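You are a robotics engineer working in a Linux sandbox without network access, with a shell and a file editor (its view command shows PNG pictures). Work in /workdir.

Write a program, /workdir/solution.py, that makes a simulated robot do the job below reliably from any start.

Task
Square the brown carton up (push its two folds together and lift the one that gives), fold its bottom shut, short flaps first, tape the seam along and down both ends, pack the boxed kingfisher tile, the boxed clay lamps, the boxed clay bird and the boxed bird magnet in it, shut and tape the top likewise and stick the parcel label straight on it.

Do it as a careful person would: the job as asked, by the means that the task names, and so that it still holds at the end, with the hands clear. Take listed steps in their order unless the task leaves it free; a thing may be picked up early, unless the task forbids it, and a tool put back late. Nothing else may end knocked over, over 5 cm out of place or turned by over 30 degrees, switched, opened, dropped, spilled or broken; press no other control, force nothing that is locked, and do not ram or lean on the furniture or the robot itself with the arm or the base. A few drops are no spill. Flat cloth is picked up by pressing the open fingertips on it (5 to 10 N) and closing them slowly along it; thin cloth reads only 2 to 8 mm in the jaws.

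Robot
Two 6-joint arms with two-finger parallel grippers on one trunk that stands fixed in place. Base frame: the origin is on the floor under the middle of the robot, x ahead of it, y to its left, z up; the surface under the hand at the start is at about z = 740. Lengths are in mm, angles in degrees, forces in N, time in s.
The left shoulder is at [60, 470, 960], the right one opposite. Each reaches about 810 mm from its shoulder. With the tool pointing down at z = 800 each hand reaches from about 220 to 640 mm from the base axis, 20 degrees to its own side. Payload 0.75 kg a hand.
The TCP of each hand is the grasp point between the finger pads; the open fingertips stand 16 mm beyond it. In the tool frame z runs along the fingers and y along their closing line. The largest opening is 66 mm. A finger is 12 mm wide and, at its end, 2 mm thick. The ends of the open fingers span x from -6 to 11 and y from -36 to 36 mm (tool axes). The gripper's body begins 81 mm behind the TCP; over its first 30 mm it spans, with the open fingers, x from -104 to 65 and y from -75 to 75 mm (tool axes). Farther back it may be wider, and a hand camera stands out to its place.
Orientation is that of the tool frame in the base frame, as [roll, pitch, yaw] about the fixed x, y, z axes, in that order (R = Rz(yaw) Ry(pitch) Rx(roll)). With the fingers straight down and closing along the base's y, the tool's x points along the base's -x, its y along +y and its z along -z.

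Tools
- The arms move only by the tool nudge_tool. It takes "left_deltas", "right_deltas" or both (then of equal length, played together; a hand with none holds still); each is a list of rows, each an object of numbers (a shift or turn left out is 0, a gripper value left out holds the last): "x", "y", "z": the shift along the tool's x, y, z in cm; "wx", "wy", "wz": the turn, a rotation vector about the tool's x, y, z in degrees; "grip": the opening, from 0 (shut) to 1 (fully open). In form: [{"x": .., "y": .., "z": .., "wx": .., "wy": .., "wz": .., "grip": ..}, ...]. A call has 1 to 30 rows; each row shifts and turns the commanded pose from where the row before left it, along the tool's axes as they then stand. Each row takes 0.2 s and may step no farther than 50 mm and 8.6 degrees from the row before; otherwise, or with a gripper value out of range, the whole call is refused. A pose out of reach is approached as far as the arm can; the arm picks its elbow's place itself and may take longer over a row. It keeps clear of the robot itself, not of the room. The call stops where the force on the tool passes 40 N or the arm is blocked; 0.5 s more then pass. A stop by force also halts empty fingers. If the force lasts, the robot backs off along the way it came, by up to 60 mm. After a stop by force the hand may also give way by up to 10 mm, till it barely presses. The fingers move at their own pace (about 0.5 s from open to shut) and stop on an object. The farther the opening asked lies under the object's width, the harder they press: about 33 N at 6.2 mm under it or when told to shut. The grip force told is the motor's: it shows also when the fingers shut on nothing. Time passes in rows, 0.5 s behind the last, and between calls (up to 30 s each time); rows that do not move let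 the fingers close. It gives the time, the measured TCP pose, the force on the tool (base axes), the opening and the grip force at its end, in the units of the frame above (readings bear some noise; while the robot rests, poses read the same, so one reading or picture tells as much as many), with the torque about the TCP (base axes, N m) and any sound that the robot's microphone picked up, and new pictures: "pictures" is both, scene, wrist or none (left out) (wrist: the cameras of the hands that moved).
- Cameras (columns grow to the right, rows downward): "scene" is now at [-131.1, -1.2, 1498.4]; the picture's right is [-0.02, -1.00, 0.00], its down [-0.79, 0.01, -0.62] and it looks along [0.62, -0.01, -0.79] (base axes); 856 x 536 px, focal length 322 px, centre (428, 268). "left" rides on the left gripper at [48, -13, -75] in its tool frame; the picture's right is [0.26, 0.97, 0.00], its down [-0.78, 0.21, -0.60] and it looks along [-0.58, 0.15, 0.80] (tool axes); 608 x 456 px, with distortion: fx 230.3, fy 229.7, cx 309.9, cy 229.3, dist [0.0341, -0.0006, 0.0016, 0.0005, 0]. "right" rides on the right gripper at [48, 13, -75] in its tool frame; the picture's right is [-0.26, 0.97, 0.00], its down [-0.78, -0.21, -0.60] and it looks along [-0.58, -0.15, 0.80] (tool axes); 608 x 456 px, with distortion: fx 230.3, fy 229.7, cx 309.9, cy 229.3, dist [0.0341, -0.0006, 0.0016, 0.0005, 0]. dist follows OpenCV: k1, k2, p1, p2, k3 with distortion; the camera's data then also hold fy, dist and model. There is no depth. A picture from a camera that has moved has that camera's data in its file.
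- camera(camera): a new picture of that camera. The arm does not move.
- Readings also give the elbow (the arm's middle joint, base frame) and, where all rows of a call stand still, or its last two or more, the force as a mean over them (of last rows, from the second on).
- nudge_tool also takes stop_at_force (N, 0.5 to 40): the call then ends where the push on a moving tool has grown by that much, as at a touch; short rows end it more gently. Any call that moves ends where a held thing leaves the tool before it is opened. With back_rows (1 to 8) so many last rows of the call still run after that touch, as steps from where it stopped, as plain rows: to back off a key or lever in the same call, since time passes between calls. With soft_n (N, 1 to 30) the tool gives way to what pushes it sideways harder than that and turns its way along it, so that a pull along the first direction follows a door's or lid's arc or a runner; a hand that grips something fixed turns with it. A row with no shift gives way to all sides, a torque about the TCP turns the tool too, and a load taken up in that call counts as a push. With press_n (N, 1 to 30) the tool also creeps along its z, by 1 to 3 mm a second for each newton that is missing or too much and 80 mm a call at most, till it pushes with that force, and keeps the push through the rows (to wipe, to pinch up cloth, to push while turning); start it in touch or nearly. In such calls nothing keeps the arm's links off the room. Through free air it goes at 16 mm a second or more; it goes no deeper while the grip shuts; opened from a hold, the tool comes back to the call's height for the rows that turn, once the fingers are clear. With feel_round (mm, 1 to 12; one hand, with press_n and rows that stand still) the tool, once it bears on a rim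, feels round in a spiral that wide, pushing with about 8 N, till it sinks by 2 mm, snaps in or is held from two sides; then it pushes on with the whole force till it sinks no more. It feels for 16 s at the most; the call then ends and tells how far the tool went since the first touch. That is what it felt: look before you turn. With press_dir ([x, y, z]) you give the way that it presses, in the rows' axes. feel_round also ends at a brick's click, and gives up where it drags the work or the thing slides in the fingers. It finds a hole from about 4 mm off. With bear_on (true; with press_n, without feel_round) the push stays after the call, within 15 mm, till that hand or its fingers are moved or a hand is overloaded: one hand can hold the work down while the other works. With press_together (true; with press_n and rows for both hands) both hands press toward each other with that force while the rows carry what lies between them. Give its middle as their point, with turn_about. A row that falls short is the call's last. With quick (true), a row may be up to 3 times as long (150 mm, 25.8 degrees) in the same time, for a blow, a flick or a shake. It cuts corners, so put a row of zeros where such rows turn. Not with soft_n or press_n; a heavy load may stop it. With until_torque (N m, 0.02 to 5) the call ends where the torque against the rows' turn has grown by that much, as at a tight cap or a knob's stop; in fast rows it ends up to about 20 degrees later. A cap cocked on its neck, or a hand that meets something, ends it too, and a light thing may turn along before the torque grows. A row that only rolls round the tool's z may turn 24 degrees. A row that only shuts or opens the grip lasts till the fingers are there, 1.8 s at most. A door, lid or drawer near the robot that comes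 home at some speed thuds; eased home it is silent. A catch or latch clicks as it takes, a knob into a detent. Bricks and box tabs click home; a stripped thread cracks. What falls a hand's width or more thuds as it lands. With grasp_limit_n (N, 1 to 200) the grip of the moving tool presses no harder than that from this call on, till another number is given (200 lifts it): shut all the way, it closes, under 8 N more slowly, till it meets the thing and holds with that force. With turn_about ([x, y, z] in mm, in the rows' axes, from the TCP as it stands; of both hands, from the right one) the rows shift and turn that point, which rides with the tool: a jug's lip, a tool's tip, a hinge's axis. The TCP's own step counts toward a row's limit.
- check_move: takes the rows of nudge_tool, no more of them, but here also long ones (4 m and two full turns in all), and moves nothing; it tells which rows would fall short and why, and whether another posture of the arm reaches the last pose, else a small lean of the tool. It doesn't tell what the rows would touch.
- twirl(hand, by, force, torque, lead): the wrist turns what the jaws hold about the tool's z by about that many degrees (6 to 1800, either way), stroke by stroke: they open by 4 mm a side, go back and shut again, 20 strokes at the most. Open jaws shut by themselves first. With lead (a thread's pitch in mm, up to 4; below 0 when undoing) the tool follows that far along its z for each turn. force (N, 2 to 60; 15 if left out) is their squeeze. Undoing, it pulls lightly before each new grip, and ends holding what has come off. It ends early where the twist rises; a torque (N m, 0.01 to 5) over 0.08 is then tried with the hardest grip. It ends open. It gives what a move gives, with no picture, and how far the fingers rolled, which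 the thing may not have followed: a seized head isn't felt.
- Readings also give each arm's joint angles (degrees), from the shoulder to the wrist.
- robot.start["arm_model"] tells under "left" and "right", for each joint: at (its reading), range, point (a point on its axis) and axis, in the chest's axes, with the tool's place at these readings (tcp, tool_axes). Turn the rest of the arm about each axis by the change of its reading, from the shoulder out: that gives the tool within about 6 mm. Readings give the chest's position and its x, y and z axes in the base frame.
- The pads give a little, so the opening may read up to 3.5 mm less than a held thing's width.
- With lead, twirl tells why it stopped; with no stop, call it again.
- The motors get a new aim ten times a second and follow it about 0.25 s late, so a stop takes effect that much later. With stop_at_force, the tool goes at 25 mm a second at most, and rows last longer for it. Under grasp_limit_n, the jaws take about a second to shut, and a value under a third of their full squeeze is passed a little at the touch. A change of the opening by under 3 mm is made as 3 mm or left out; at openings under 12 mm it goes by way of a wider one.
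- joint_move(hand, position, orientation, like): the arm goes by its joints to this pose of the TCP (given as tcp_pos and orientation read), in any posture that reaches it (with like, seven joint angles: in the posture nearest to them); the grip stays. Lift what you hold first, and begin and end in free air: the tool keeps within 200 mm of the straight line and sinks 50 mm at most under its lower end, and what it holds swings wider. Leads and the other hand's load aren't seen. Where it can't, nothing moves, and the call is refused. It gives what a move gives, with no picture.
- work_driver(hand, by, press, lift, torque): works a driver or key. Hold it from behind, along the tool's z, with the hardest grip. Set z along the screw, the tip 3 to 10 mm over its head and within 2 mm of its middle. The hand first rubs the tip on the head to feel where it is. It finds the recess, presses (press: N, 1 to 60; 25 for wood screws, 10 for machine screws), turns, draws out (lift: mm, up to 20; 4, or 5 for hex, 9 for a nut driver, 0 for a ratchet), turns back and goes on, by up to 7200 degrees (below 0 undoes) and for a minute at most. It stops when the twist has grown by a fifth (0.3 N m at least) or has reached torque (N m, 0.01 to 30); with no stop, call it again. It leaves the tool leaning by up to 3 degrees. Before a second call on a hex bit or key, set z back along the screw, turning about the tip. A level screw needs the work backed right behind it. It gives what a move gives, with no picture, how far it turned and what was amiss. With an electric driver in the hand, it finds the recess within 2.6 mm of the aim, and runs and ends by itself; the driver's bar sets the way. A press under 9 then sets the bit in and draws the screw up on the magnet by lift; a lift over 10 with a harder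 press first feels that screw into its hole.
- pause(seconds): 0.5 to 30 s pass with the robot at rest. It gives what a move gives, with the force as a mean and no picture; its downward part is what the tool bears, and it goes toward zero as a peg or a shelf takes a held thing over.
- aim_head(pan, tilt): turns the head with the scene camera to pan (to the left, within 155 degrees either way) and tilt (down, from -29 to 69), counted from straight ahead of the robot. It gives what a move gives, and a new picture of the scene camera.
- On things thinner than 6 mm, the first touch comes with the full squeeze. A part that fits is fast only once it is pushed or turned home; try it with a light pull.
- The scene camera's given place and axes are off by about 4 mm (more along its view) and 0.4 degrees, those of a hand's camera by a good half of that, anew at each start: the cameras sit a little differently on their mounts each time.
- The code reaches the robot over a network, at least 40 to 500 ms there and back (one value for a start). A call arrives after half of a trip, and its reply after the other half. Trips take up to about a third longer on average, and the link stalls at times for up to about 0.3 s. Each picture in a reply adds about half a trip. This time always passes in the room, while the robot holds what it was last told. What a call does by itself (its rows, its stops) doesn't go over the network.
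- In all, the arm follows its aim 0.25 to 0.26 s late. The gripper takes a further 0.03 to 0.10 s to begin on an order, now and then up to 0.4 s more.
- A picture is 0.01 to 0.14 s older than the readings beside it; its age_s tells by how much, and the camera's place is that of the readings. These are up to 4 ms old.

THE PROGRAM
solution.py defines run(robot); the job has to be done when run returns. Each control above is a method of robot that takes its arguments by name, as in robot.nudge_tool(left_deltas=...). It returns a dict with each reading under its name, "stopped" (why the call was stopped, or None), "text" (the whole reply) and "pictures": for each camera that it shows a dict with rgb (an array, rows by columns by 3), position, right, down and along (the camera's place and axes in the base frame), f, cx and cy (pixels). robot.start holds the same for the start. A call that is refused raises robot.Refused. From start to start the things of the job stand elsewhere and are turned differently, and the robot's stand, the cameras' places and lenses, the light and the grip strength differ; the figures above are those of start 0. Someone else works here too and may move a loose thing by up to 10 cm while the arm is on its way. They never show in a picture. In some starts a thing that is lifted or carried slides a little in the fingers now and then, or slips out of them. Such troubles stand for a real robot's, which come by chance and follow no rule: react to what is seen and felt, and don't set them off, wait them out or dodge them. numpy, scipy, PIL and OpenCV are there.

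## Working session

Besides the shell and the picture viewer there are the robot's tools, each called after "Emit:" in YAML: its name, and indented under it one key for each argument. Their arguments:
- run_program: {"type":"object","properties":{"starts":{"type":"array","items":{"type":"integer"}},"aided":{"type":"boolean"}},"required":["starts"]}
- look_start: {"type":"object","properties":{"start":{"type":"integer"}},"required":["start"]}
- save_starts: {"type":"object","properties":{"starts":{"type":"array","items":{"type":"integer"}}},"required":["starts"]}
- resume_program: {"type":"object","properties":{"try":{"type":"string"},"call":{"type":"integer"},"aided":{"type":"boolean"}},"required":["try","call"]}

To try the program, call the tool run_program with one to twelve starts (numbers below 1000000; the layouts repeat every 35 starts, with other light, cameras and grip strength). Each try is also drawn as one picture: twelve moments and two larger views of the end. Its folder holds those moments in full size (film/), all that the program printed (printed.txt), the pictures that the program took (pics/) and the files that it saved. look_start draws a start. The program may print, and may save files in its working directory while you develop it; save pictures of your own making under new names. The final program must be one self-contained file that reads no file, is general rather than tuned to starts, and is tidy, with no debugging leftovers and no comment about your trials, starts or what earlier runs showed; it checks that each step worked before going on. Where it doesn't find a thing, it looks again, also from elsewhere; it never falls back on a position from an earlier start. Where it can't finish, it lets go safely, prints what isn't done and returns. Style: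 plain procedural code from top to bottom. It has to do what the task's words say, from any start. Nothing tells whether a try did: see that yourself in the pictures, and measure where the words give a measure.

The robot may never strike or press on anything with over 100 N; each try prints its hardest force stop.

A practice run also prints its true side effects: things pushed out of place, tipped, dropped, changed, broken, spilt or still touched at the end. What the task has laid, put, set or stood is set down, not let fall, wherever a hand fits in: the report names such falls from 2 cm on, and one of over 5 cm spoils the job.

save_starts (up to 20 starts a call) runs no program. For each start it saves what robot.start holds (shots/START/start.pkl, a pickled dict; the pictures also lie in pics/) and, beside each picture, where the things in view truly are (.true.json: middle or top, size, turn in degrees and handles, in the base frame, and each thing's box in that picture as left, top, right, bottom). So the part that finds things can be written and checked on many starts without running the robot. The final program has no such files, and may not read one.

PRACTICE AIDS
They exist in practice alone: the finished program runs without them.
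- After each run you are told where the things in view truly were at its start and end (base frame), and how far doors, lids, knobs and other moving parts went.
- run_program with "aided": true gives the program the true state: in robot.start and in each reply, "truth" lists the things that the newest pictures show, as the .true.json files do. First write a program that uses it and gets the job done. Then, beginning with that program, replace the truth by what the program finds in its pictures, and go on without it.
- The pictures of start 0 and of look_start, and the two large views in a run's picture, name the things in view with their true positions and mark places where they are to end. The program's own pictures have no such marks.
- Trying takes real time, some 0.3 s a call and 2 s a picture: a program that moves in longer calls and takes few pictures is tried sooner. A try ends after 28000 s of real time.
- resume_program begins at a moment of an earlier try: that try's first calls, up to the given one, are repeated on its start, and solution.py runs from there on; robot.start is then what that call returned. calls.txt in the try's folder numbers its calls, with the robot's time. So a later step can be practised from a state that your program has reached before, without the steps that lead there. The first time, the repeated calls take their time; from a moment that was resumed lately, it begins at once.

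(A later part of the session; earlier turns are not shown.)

```bash
cd /workdir && sed -n 480,934p src/e_steps.py
```

```text
    goal = np.r_[roll_place()[0] if first else work_place()[0], roll_place()[1], TABLE]

    def stations():
        start = box.middle - lid()[2] * 7.75 * (not first)
        way = [(start + Z * before, box.az, 35), (start + Z * (before + 15), box.az, 35)]
        for roll, gap in ((18, 8), (35, 8), (52, 8), (70, 1), (80, 0), (90, -4)):
            share, landed = min(roll / 52, 1), max(roll, 70)
            place = start + (goal - X * (before - before * sin(landed) + after * cos(landed)) - start) * share
            way.append((place + Z * (before * cos(roll) + after * sin(roll) + gap), box.az + (-90 - box.az) * share, 35 - min(roll, 75)))
        return way

    options = [(sway, tilt) for tilt in ((28, 35, 42, 48) if first else (42, 48, 36, 54)) for sway in (0, -8, 8, -15, 15)]
    carry_clasped(stations, options, vars(carton_state(goal[:2] + [7.75 * first, 0], -90, stance)), 8.5)
    find_carton()


# ---------------------------------------------------------------- the tape gun

def grip_gun(axes, middle):
    """Note how the gun lies in the right hand."""
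    NOW.held = SimpleNamespace(axes=axes, middle=middle)
    ARM["right"].load_at, ARM["right"].push_at = middle + axes @ GUN_WEIGHT_AT, middle + axes @ GUN_ROLLER


def gun_pitch():
    """The angle by which the gun's head has sunk from the tool's x toward its z."""
    return azimuth(NOW.held.axes[[0, 2], 0])


def pivot_gun_to(pitch):
    """Note that the gun has turned between the pads."""
    change = rot_y(gun_pitch() - pitch)
    grip_gun(change @ NOW.held.axes, change @ NOW.held.middle)


def gun_at(point, axes, own):
    return at(point, axes @ NOW.held.axes.T, NOW.held.middle + NOW.held.axes @ own)


def gun_over_board(up):
    return gun_at(NOW.gun.middle + Z * up - X * min(up, 50) * 0.2, rot_z(NOW.gun.az), np.zeros(3))


def gun_way_round():
    """Poses that lead the gun from over its place to where it hangs beside the carton."""
    level = rot_y(-49) @ np.diag([1, -1, -1.0])
    return [(np.array(place, float), rot_z(az) @ rot_y(dip) @ level.T)
            for place, az, dip in ((np.r_[NOW.gun.middle[:2] - [38, 17], 1000], -10, 40), ([400, -250, 1060], -80, 50), ([440, -230, 1090], -148, 75))]


def hanging(rise):
    """The right arm's joint angles with the gun hanging and the fingers rising by an angle."""
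    return posture("right", (np.array([490, -220, 1110.0]), tool(rot_z(30) @ X * cos(rise) + Z * sin(rise), x=-Z)))


def take_gun():
    """Take the gun by its handle, and let it swing in a light grip till it stands square to the fingers."""
    arm, axes = ARM["right"], rot_y(-47) @ np.diag([1, -1, -1.0])
    grip_gun(axes, -axes @ GUN_GRIP)
    arm.push_at = np.zeros(3)

    def hover():
        high = [q for q in inverse("right", gun_over_board(120)) if q[4] > 0]
        if not high:
            raise Failed("the gun is out of reach")
        if np.linalg.norm(aim("right")[0] - gun_over_board(55)[0]) > 25:
            travel(right=high[0], grip={"right": 42})
        go(right=gun_over_board(55))

    close_in(hover, find_gun)
    go(right=[gun_over_board(35), gun_over_board(0)], speed=45)
    settle("right", own=np.zeros(3), within=1.5)
    jaws(right=0)
    if not 17 < opening("right") < 28:
        raise Failed("the right hand missed the gun")
    arm.holds, arm.load, NOW.gun_place = "gun", GUN_WEIGHT, NOW.gun_place or pose_of(NOW.gun)
    go(right=shifted("right", Z * 70), speed=50)
    pivot_gun_to(49)
    go(right=[shifted("right", Z * 70)] + gun_way_round())
    rise = 12
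    swing(right=hanging(rise))
    for _ in range(4):
        jaws(8, right=0)
        call("pause", seconds=2)
        jaws(right=0)
        pivot_gun_to(22 - rise if rise == 12 else 3)
        find_held_gun()
        if gun_pitch() < 6:
            break
        rise = min(rise + gun_pitch() - 2, 45)
        swing(right=hanging(rise))


def return_gun():
    """Let the gun swing back to how it was taken, and lay it where it lay."""
    note(NOW.gun, NOW.gun_place)
    if gun_pitch() < 40:
        swing(right=hanging(0))
        jaws(8, right=0)
        swing(right=hanging(-30))
        go(right=forward("right", hanging(-72)), spin=25)
        jaws(right=0)
        pivot_gun_to(49)
        go(right=gun_way_round()[::-1], rest=0)
    go(right=gun_over_board(120))
    find_held_gun()
    pivot_gun_to(min(gun_pitch(), 50))  # a gun that hangs steeper comes level as its head touches
    NOW.gun.middle = NOW.gun.middle + X * np.clip(10 - headroom("right", nearest("right", gun_over_board(0), ARM["right"].q)), 0, 25)
    go(right=gun_over_board(25))
    ARM["right"].load = 1.5
    go(right=gun_over_board(-1), speed=40)
    jaws(right=42)
    ARM["right"].holds, ARM["right"].load, NOW.gun_place = None, 0.0, None
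    go(right=[gun_over_board(55), gun_over_board(135)])


def hold_flaps():
    """Press both long flaps down with the open left fingers, toward the near end of the seam."""
    def route(tilt):
        top, e, _ = lid()
        return [at(top - e * 55 + Z * up, leaning(-e, tilt)) for up in (90, 55, 25, 0)]

    def hover():
        _, first, tilt = roomiest("left", (35, 45, 28), route, 10)
        travel(left=first, grip={"left": 66})
        return tilt

    ARM["left"].push_at = TIP
    poses = route(close_in(hover, find_carton, 10))
    go(left=poses[:2])
    go(left=poses[2], speed=40)
    go(left=poses[3], speed=30, push={"left": -Z * 15})
    NOW.box.flaps[:] = 90


def rolling(along, up, lean):
    """The right hand's pose with the roller at a place along the seam and over the top, and the handle leaning ahead."""
    top, e, m = lid()
    return gun_at(top - e * along + Z * up - m, turn(m * -lean) @ np.column_stack([-Z, e, -m]), GUN_ROLLER)


def roll(*places, push=(0, 0), **options):
    """Lead the roller through places with a push (ahead, up). The left hand bears against it."""
    e = lid()[1]
    go(aim("left"), [rolling(*place) for place in places], push={"left": e * push[0] * 0.4 - Z * 16, "right": -e * push[0] + Z * push[1]}, **options)


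def roll_on_wall(side, places, pushes=(9, 10, 10, 10)):
    """Press the roller on an end wall and lead it through places (up, lean). Tells how far the gun pried the jaws, by which it sinks."""
    def lessened(up, lean):
        """A lean at which the arm can still lift the gun, and hand and gun clear what stands round them."""
        p, rotation = pose = rolling(along, up, lean)
        hub, butt = p + (NOW.held.middle + np.array([GUN_HUB, GUN_BUTT]) @ NOW.held.axes.T) @ rotation.T
        spare, q = room("right", [pose], loose_points())
        cramped = min(hub[2] - BOARD - 61, before_card(butt) - 22, spare - 13) < 0
        heavy = q is None or sum(torques("right", q, 0 * Z))[1] > SHOULDER_LOAD[side]
        return lessened(up, lean - side * 2) if abs(lean) > 50 and cramped or abs(lean) > 46 and heavy else (up, lean)

    along, snug = side * (LONG + 13.75), opening("right")
    places = [lessened(*place) for place in places]
    log("leans", *["%.0f" % lean for _, lean in places])  # DEV
    roll((along + side * 10, *places[0]), speed=100)
    settle("right", own=ARM["right"].push_at)
    roll((along, *places[0]), push=(-side * 6, 0), speed=30, rest=3)
    for push, (up, lean) in zip(pushes, places + places[-1:]):
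        roll((along, up + 10 * np.clip(opening("right") - snug, 0, 2.5), lean), push=(-side * push, -side * 1.5), speed=25)
    pried = opening("right") - snug
    roll((along + side * 3, *places[-1]), speed=25)
    return pried


def lay_tape():
    """Roll the tape up one end, along the seam and down the other end, and cut it."""
    wall, roller = LONG + 13.75, ARM["right"].push_at
    roll((-wall - 50, 60, -15), (-wall - 40, 10, -40), speed=100)
    watch_taping()
    rolled, dabs = ([(-44, -66), (-26, -68), (-8, -70)],), [([(up, -70)], ()) for up in (-24, -5)]
    for stroke in [rolled] + dabs:  # where the tape's pull pries the jaws too far, the drawn tape is dabbed on
        pried = roll_on_wall(-1, *stroke)
        roll((-wall - 3, -4, -30), speed=60, rest=0)
        roll((-wall - 2, 22, -30), speed=35)
        watch_taping()
        if stroke is rolled and pried < 2:
            break
    for along in (-92, -72, -52):
        roll((along - 15, 28, -25), (along, 26, -5), speed=60)
        roll((along, 12, -3), push=(0, -7), speed=40)
        if np.linalg.norm(miss("right", roller)) < 11:
            break
    roll((-10, 12, -3), push=(0, -7), speed=40)
    if np.linalg.norm(miss("right", roller)) > 20:
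        raise Failed("the roller did not run along the seam")

    top, e, m = lid()
    aside = leaning(rot_z(35) @ m, 40, -90)
    go(left=shifted("left", Z * 30), push={"left": 0 * Z}, speed=60)
    ARM["left"].push_at = own = finger_back("left")
    go(left=[at(top + m * 85 - e * 50 + Z * 40, aside, own), at(top + m * 55 + Z * 12, aside, own)], grip={"left": 0})
    go(left=at(top + m * 55, aside, own), push={"left": -Z * 16}, speed=40)
    watch_taping()

    roll((97, 12, -3), push=(0, -7), speed=40)
    roll((97, 20, -3), speed=40)
    roll((wall + 4, 18, 30), speed=60)
    watch_taping()
    high = max(45, PLATFORM[1] + 93 - top[2])
    roll_on_wall(1, [(up, min(78, 10.6 + np.degrees(np.arccos((high - up) / 182.6)))) for up in (-8, -26, -44)])
    roll(*[(wall + 1 + max(0, 24.5 * cos(lean) - 10.5 * sin(lean) - 12), -48, lean) for lean in (45, 36, 28, 20)], speed=25, spin=20)
    NOW.box.taped = True
    roll((wall + 30, -40, 20), (wall + 38, 50, 5), (0, 70, 0), speed=90)
    go(left=shifted("left", Z * 30), push={"left": 0 * Z}, speed=60)
    go(left=shifted("left", Z * 40 + m * 50 + Y * 60))


def tape_seam(place):
    """Tape the folded flaps, put the gun back, turn the carton square at a place, and look the tape over.

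    The roller presses best on the end where it begins, so if the other end has stayed bare the carton is turned round.
    """
    box = NOW.box
    for passes_left in (2, 1, 0):
        if not box.taped:
            if min(box.flaps[2:]) < 35:
                shift_carton(work_place(), -90)
                fold_flaps()
            shift_carton(*tape_place(), 0.4)
            hold_flaps()
            take_gun()
            lay_tape()
            return_gun()
            find_carton()
        shift_carton(place, -90)
        last_end, seam, first_end = taped_parts()
        if last_end and seam and first_end:
            return
        if seam and not passes_left:
            NOW.flaws.append("tape both ends of a seam")
            return
        box.taped = False
        if first_end and not last_end:
            turn_round()
        if not seam:
            find_long_flaps()
    raise Failed("the tape does not cover the seam")


# ---------------------------------------------------------------- the goods

def plan_setting(name, grip):
    """How to set a good into the carton with a grip (fingertips and tool axes, in the good's axes); None if out of reach."""
    size, (along, across), (top, e, m) = NOW.goods[name].size, GOODS[name].place, lid()
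    walls, floor, options = dotted(carton_faces(NOW.box)), np.r_[(top + e * along + m * across)[:2], TABLE + (7 if along else 3.5)], []
    for flip, roll, pitch in itertools.product((90, -90), (0, 7, 13), (0, 8, -8, 16, -16)):
        axes = turn(m * -roll * np.sign(along)) @ turn(e * pitch) @ rot_z(NOW.box.az + flip)
        rest = at(floor + Z * (2 + np.abs(axes[2]) @ size / 2) + axes @ grip[0], axes @ grip[1])
        options.append((min(hand_clearance(rest, size[1] + 7, walls), 6) - (roll + abs(pitch)) / 8, rest, flip))
    inward = -unit(e * along + m * across)
    for _, rest, flip in sorted(options, key=lambda item: -item[0])[:12]:
        poses = [(rest[0] + Z * up + inward * off, rest[1]) for up, off in ((170, 28), (55, 12), (0, 0))]
        spare, first = room("left", poses)
        if spare > 6:
            return SimpleNamespace(poses=poses, first=first, middle=floor + Z * size[2] / 2, az=NOW.box.az + flip)
    return None


def toward_left_shoulder(point):
    return (SHOULDER["left"] - point) * [1, 1, 0]


def taking(good, grip):
    """The poses over a good and at it."""
    point, way = good.middle + rot_z(good.az) @ grip[0], toward_left_shoulder(good.middle)
    back = unit(way) * np.interp(np.linalg.norm(way), [520, 580], [0, 30])
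    return [at(point + over, rot_z(good.az) @ grip[1]) for over in (Z * 140 + back, Z * 50, 0)]


def draw_nearer(good):
    """Drag a good that lies too far off toward the left shoulder, under the fingertips."""
    way, ARM["left"].push_at = unit(toward_left_shoulder(good.middle)), TIP
    poses = [at(good.middle + way * back + Z * (good.size[2] / 2 + up), leaning(way, 45, 90)) for back, up in ((25, 120), (0, 20), (0, 0), (70, 0), (70, 120))]
    travel(left=roomiest("left", [0], lambda _: poses)[1], grip={"left": 0})
    go(left=poses[1])
    go(left=poses[2], speed=30, push={"left": -Z * 5})
    go(left=poses[3], speed=40, push={"left": way * 2 - Z * 5})
    go(left=poses[4], push={"left": 0 * Z})
    good.middle = good.middle + way * 70


def plan_taking(name):
    """The grip for a good, the opening to take it with and the joint angles to begin at; None if it is out of reach."""
    good, (_, width, height), options = NOW.goods[name], NOW.goods[name].size, []
    others, carton = loose_points(name), dotted(carton_faces(NOW.box), 10)
    for flip, tilt, shift, depth, spare in itertools.product((0, 180), (0, 14, -14, 28, -28), (0, 10, -10), (min(height - 9, 20), 12), (20, 10)):
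        grip = np.array([shift, 0, height / 2 - depth]), rot_z(flip) @ rot_y(tilt) @ np.diag([-1, 1, -1.0])
        pose, wide = taking(good, grip)[2], min(66, width + spare)
        if margin(posture("left", pose)) > 6:
            clear = min([hand_clearance(pose, wide, others), 4] + [hand_clearance((pose[0] + Z * up, pose[1]), wide, carton) - 4 for up in (0, 40, 80)])
            merit = clear * 2 - abs(tilt) / 4 - abs(shift) / 6 + depth / 3 + (wide - width) / 3
            options.append((merit, grip, wide, clear))
    for _, grip, wide, clear in sorted(options, key=lambda item: -item[0]):
        spare, first = room("left", taking(good, grip))
        if spare > 5 and plan_setting(name, grip):
            log("take", name, "clear %.0f" % clear)  # DEV
            return grip, wide, first
    return None


def take_good(name):
    """Lift a good, and note the grip on it."""
    def hover():
        plan = plan_taking(name)
        while plan is None and np.linalg.norm(toward_left_shoulder(good.middle)) > 560:
            draw_nearer(good)
            plan = plan_taking(name)
        if plan is None:
            raise OutOfReach("the " + name + " is out of reach")
        (grip, wide, first), ARM["left"].push_at = plan, np.zeros(3)
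        travel(first, lookout("right", lid()[0]), grip={"left": wide, "right": 66})
        go(left=taking(good, grip)[1])
        ARM["left"].taken = first, taking(good, grip)[2]
        return grip

    good = NOW.goods[name]
    good.grip = close_in(hover, lambda: find_good(name))
    poses = taking(good, good.grip)
    go(left=(poses[2][0] + Z * (good.size[2] / 2 - good.grip[0][2] + 8), poses[2][1]), speed=80)
    settle("left")
    go(left=poses[2], speed=30)
    if miss("left")[2] > 5:
        raise Failed("a finger landed on the " + name)
    settle("left")
    jaws(12, left=0)
    if not holds_good(name):
        raise Failed("the left hand missed the " + name)
    ARM["left"].holds = name
    go(left=poses[1::-1], speed=110)


def set_good(name):
    """See how a good lies in the fingers, and set it down in the carton."""
    def hover():
        plan = plan_setting(name, good.grip)
        if plan is None:
            raise OutOfReach("the " + name + " cannot be set into the carton")
        travel(plan.first, lookout("right", lid()[0]))
        return plan

    good = NOW.goods[name]
    close_in(hover, lambda: max(find_carton(movable=["right"]), find_held_good(name)), 12)
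    plan = hover()
    go(left=plan.poses[1], speed=100)
    settle("left")
    go(left=plan.poses[2], speed=40)
    jaws(left=good.size[1] + 7)
    ARM["left"].holds, good.middle, good.az = None, plan.middle, plan.az
    go(left=plan.poses[1::-1], speed=100)
    find_packed(name)


def pack(name):
    """Bring a good into the carton from wherever it is."""
    if ARM["left"].holds is None and not in_carton(NOW.goods[name].middle):
        within_reach(take_good, name)
    if ARM["left"].holds:
        within_reach(set_good, name)
    if not in_carton(NOW.goods[name].middle):
        raise Failed("the " + name + " is not in the carton")
    NOW.packed[name] = NOW.goods.pop(name)


# ---------------------------------------------------------------- the label

def take_label():
    """Pinch the end that the feeder holds out and draw the label off."""
    def pose(option, back, up):
        along = rot_z(NOW.label.az) @ X
        return at(NOW.label.middle - along * (38 + back) + Z * up, tool(along * cos(option[0]) - Z * sin(option[0]), y=option[1] * Z))

    def route(option):
        return [pose(option, *place) for place in ((45, 35), (45, 0), (0, 0), (95, 32))]

    def hover():
        poses, first, NOW.pinch = roomiest("right", [(pitch, side) for pitch in (30, 38, 45, 52, 60, 24) for side in (-1, 1)], route, 14)
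        travel(right=first, grip={"right": 8 + 38 * sin(NOW.pinch[0])})
        go(right=poses[1])
        ARM["right"].taken = first, poses[2]

    ARM["right"].push_at = TIP
    close_in(hover, find_label)
    poses = route(NOW.pinch)
    go(right=poses[1])
    settle("right")
    go(right=poses[2], speed=40)
    settle("right")
    jaws(20, right=0)
    ARM["right"].holds = "label"
    for back in (8, 18, 28):
        go(right=pose(NOW.pinch, back, back / 3), speed=45)
        if opening("right") < 2.5:
            break
        jaws(right=opening("right") + 6)  # they have caught the feeder's lip too
        go(right=pose(NOW.pinch, back + 4, back / 3), speed=45)
        jaws(20, right=0)
    go(right=poses[3], speed=45)
    swing(right=np.clip(nearest("right", pose(NOW.pinch, 100, 170), ARM["right"].q), JOINT_LOW + 5, JOINT_HIGH - 5))


def stick_label():
    """Lay the label lengthwise on the near half of the top, far end first, and press it on."""
    def place():
        top, e, m = lid()
        return top - m * 32, e

    def laying(pitch, twist=0, aside=0):
        middle, e = place()
        e = rot_z(twist) @ e
        middle, rotation = middle - cross(Z, e) * aside, tool(-e * cos(pitch) - Z * sin(pitch), y=NOW.pinch[1] * Z)
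        arc = [(pitch + 12, 45)] + [(a, 0) for a in np.linspace(pitch + 12, 0, 4)]
        poses = [at(middle - e * (57 - 99 * cos(a)) + Z * (max(99 * sin(a) + 3, 3 + 14 * sin(pitch)) + up), rotation) for a, up in arc]
        return poses + [at(middle + e * back + Z * up, rotation) for back, up in ((52, 6), (85, 6), (130, 60))]

    def dab(along, up):
        middle, e = place()
        return at(middle - e * along + Z * up, leaning(-e, 30))

    def press(along):
        go(left=[dab(along, 14)], push={"left": 0 * Z}, speed=80, rest=0)
        go(left=dab(along, 0), push={"left": -Z * 7}, speed=30, rest=4)

    def release():
        go(left=shifted("left", Z * 14), push={"left": 0 * Z}, speed=60, rest=0)

    def hover():
        _, first, pitch = roomiest("right", (30, 38, 45), laying, 10)
        travel(room("left", [dab(110, 90), dab(43, 0)])[1], first, grip={"left": 46})
        return pitch

    ARM["left"].push_at = TIP
    pitch = close_in(hover, lambda: find_carton(movable=["left"]), 10)
    poses = laying(pitch, *find_held_label())
    go(right=poses[0])
    settle("right")
    go(right=poses[1:5], speed=45)
    press(43)
    release()
    press(12)
    jaws(right=8)
    ARM["right"].holds = None
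    go(right=poses[5:7], speed=30)
    go(right=poses[7])
    for along in (-16, -44):
        release()
        press(along)
    release()
    go(left=dab(110, 90))
```

```bash
cd /workdir && cat src/f_run.py src/c_scene.py
```

```text
# ---------------------------------------------------------------- the job

def square_up():
    if NOW.box.stance == "sleeve":
        pinned = NOW.box.shear < 10
        if pinned:
            open_carton()
        stand_carton(pinned)


def turn_over():
    if NOW.box.stance == "bottom up":
        roll_carton("on its side")
    if NOW.box.stance == "on its side":
        roll_carton("upright")
    if NOW.box.stance != "upright":
        raise Failed("the carton did not turn over")


def open_top():
    if min(NOW.box.flaps[:2]) > -20:
        shift_carton(pack_place(), -90, 0.6)
    within_reach(splay_flaps)


def label_parcel():
    if ARM["right"].holds is None:
        take_label()
    stick_label()


def check_label():
    if not label_is_straight():
        NOW.flaws.append("stick the label on straight")


def recover():
    """After a mishap: see what the hands still hold, draw them clear, put the gun back, and find the things again."""
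    left, right, tips = ARM["left"], ARM["right"], {hand: where(hand, TIP) for hand in HANDS}
    good = left.holds if left.holds and not holds_good(left.holds) else None
    gun = right.holds == "gun" and opening("right") < 15
    for hand, lost in zip(HANDS, (good, gun)):
        if lost:
            ARM[hand].holds, ARM[hand].load = None, 0.0
        if ARM[hand].holds is None and opening(hand) > 1:
            jaws(**{hand: opening(hand) + 20})
    rise(*HANDS)
    if right.holds == "gun":
        return_gun()
    if good:
        find_fallen(good, tips["left"])
    if gun:
        find_fallen_gun(tips["right"])
    if hasattr(NOW, "goods"):
        find_carton_anew([hand for hand in HANDS if ARM[hand].holds is None])


def attempt(step, *arguments):
    """Do a step. If it goes wrong, recover and take it up from what is seen then."""
    for mishaps in range(5):
        try:
            if mishaps:
                recover()
            return step(*arguments)
        except Failed:
            log("MISHAP", sys.exc_info()[1]);trouble()  # DEV
            play({hand: [joints(hand)] for hand in HANDS}, push={hand: 0 * Z for hand in HANDS})  # both hands let up together
            if mishaps == 4:
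                raise


def let_go():
    """Lay what the hands hold back where it was taken."""
    for hand in HANDS:
        try:
            rise(hand)
            if ARM[hand].holds == "gun":
                return_gun()
            elif ARM[hand].holds:
                over, there = ARM[hand].taken
                travel(**{hand: over})
                go(**{hand: there}, speed=50)
                jaws(**{hand: opening(hand) + 10})
                rise(hand)
        except Failed as reason:
            print("The", hand, "hand could not be cleared:", reason)


JOB = ([("find the things", lambda: find_all(survey())), ("square the carton up", square_up), ("fold the bottom shut", fold_flaps),
        ("tape the bottom", lambda: tape_seam(roll_place())), ("turn the carton over", turn_over), ("open the top", open_top)]
       + [("pack the boxed " + name, pack, name) for name in GOODS]
       + [("fold the top shut", fold_flaps), ("tape the top", lambda: tape_seam(work_place())), ("stick the label on", label_parcel),
          ("look the label over", check_label)])


def run(robot):
    wake(robot)
    NOW.flaws, undone = [], [name for name, *_ in JOB]
    try:
        for name, *step in JOB:
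            attempt(*step)
            undone.remove(name)
    except Exception as reason:  # whatever ends the job, the hands let go safely
        print("Stopped:", reason)
        let_go()
    if NOW.flaws + undone:
        print("Not done:", ", ".join(NOW.flaws + undone))


# ---------------------------------------------------------------- the things

LONG, WIDE, FLAP = 106.75, 76.75, 76.0  # from the carton's middle to its walls' middle planes; a flap's length
STANCES = {"sleeve": (True, 78.5, 0), "bottom up": (False, 126.5, 0),  # lying, height of the middle, angle of the far flaps
           "on its side": (True, 78.5, 90), "upright": (False, 52.25, 90)}
GUN_GRIP, GUN_ROLLER = np.array([-38, -17, -9.0]), np.array([141.5, -50.5, 0])  # gun axes: x to its head, z up as it lies
GUN_HUB, GUN_BUTT = np.array([39, 7.5, 0]), np.array([-153, -17, 0.0])
GUN_WEIGHT, GUN_WEIGHT_AT = 3.8, np.array([15, -7, 0.0])
SHOULDER_LOAD = {-1: 11.05, 1: 11.6}  # N m that it still lifts: against the tape's pull at the first end, freely at the last
BOARD, BOARD_BESIDE_LABEL = TABLE + 12, 201  # its top; from the middle of the label on the feeder to its left edge
FOLD_EDGE = 8.6  # height of the flat carton's right fold over the table
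GOODS = {"kingfisher tile": SimpleNamespace(size=(85, 54, 26), colour="teal", place=(-60, 0)),  # place: along and across the carton
         "clay lamps": SimpleNamespace(size=(96, 50, 30), colour="red", place=(62, 0)),
         "clay bird": SimpleNamespace(size=(62, 42, 36), colour="yellow", place=(0, -35)),
         "bird magnet": SimpleNamespace(size=(58, 46, 22), colour="white", place=(0, 35))}


def carton_state(place, az, stance, shear=90.0):
    """The carton over a place. Its long side e heads to az; flaps: right, left, far, near, 90 when shut."""
    return SimpleNamespace(middle=np.r_[place[:2], TABLE], az=az, stance=stance, shear=shear, flaps=np.zeros(4), taped=False)


def sleeve():
    """Of the lying carton: the middle of the wall on the table, the way to its right and the way from the robot."""
    e = rot_z(NOW.box.az) @ X
    return NOW.box.middle, e, cross(Z, e)


def lid():
    """Of the standing carton: the middle of its shut top, the way along the seam and the way across."""
    middle, e, m = sleeve()
    return middle + Z * (STANCES[NOW.box.stance][1] + 52.25), e, m


def carton_faces(box):
    """The corners of the four walls, the four near flaps and the four far flaps."""
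    lying, height, far = STANCES[box.stance]
    side = 2 * WIDE * np.array([cos(box.shear), sin(box.shear), 0])
    a = -X * LONG - (Y * WIDE if lying else side / 2)
    b = a + 2 * X * LONG
    walls, flaps = [], [[], []]
    for k, (p, q) in enumerate(((b, b + side), (a + side, a), (b + side, a + side), (a, b))):
        along, hinge = unit(q - p), 46.5 if k < 2 else 50.5
        walls.append([p - Z * hinge, q - Z * hinge, q + Z * hinge, p + Z * hinge])
        for found, end, angle in zip(flaps, (Z, -Z), (box.flaps[k], far)):
            base, reach = [p + along * 3 + end * hinge, q - along * 3 + end * hinge], FLAP * (end * cos(angle) + cross(Z, along) * sin(angle))
            found.append(base + [base[1] + reach, base[0] + reach])
    return np.array(walls + flaps[0] + flaps[1]) @ (rot_z(box.az) @ turn(X * 90 * lying)).T + box.middle + Z * height


def good_state(name, place, az, way=0):
    """A good resting at a place on its bottom, top, side or end, with its sizes as it lies."""
    length, width, height = GOODS[name].size
    size = np.array([(length, width, height), (length, width, height), (length, height, width), (width, height, length)][way], float)
    return SimpleNamespace(middle=place + Z * size[2] / 2, az=az, way=way, size=size, colour=GOODS[name].colour)


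def good_faces(good):
    """The corners of a good's top and of its four sides."""
    ring = np.array([[1, 1], [-1, 1], [-1, -1], [1, -1], [1, 1]])
    faces = [[[*p, 1] for p in ring[:4]]] + [[[*p, -1], [*q, -1], [*q, 1], [*p, 1]] for p, q in zip(ring, ring[1:])]
    return np.array(faces) * good.size / 2 @ rot_z(good.az).T + good.middle


def oblong(x0, x1, y0, y1, z):
    return np.array([[x0, y0, z], [x1, y0, z], [x1, y1, z], [x0, y1, z]], float)


def disc(x, y, z, radius):
    return np.array([[x + radius * cos(a), y + radius * sin(a), z] for a in range(0, 360, 18)])


def dotted(faces, step=7):
    """Points all over four-cornered faces."""
    points = []
    for a, b, _, d in faces:
        u, v = [np.linspace(0, 1, 2 + int(np.linalg.norm(corner - a) / step)) for corner in (b, d)]
        points.append((a + u[:, None, None] * (b - a) + v[:, None] * (d - a)).reshape(-1, 3))
    return np.vstack(points)


def feeder_points():
    return NOW.label.middle + dotted([oblong(-25, 86, -59, 59, 0), oblong(-57, -25, -38, 38, 0)], 12) @ rot_z(NOW.label.az).T


def loose_points(but=None):
    """Points all over the gun, the feeder and the goods on the table."""
    gun = np.vstack([disc(39, 7.5, 28, radius) for radius in (20, 40, 55)] + [disc(143.5, -52.5, 25, 14), dotted([oblong(-151, -22, -27, -7, 15)])])
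    return np.vstack([feeder_points()] + [NOW.gun.middle + gun @ rot_z(NOW.gun.az).T] * (ARM["right"].holds != "gun")
                     + [dotted(good_faces(good)) for name, good in NOW.goods.items() if name != but])


def before_card(point):
    """How far a point stays in front of the instruction card, which leans back from behind the carton's first place."""
    return (NOW.origin[0] + 205 - point[0]) * cos(30) + (point[2] - TABLE) * sin(30)


def off_board(point):
    """How far a point lies to the left of the board that carries the gun and the feeder."""
    return (point - NOW.board[0]) @ NOW.board[1][:, 1]


def beside_board(place, az, gap=14):
    """A place, moved to the left if need be, at which the standing carton keeps a gap to that board."""
    corners = np.r_[place, TABLE] + oblong(-LONG - 2, LONG + 2, -WIDE - 2, WIDE + 2, 0) @ rot_z(az).T
    return np.array(place) + [0, max(0, gap - off_board(corners).min())]


def obstacles():
    """Blocks to keep clear of: the low things on the table, the instruction card, the carton."""
    axes = rot_z(NOW.box.az)
    corners = carton_faces(NOW.box).reshape(-1, 3) @ axes
    low, high = corners.min(0), corners.max(0) + Z * 30 * (ARM["left"].holds is not None)
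    return [(np.array([0, 0, TABLE]), np.eye(3), np.array([2000, 2000, 95])),
            (np.r_[NOW.origin + [400, -75], TABLE], np.eye(3), np.array([200, 320, 270])),
            (axes @ (low + high) / 2, axes, (high - low) / 2)]


def work_place():
    """A free place between the boards, where the flat carton lay, that both hands reach well."""
    x, y = NOW.origin
    return beside_board([max(x - 115, 355), np.clip(20, y - 150, y + 8)], -90)


def roll_place():
    """Where the low hands pass between the things on either side."""
    return np.array([max(NOW.origin[0] - 92, 360), NOW.origin[1] - 8])


def pack_place():
    """As far from the goods as the left hand reaches."""
    return beside_board([work_place()[0], np.clip(0, NOW.origin[1] - 150, NOW.origin[1] - 5)], -90)


def tape_place():
    """The place near the right shoulder, and the heading side on to it, at which the carton clears the board and the hand the feeder."""
    x, y = NOW.origin
    place = np.array([max(np.interp(y, [140, 205], [386, 340]), x - 125), min(-25, y - 15)])
    while True:
        az, middle = azimuth(place - SHOULDER["right"][:2]) - 94, np.r_[place, TABLE]
        e, m, _ = rot_z(az).T
        lowest = at(middle + e * 120 + Z * 60, turn(m * 50) @ tool(m, x=-Z), (GUN_ROLLER - GUN_GRIP) * [1, -1, -1])
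        if beside_board(place, az)[1] == place[1] and hand_clearance(lowest, 22, feeder_points()) > 12:
            return place, az
        place[1] += 1
```

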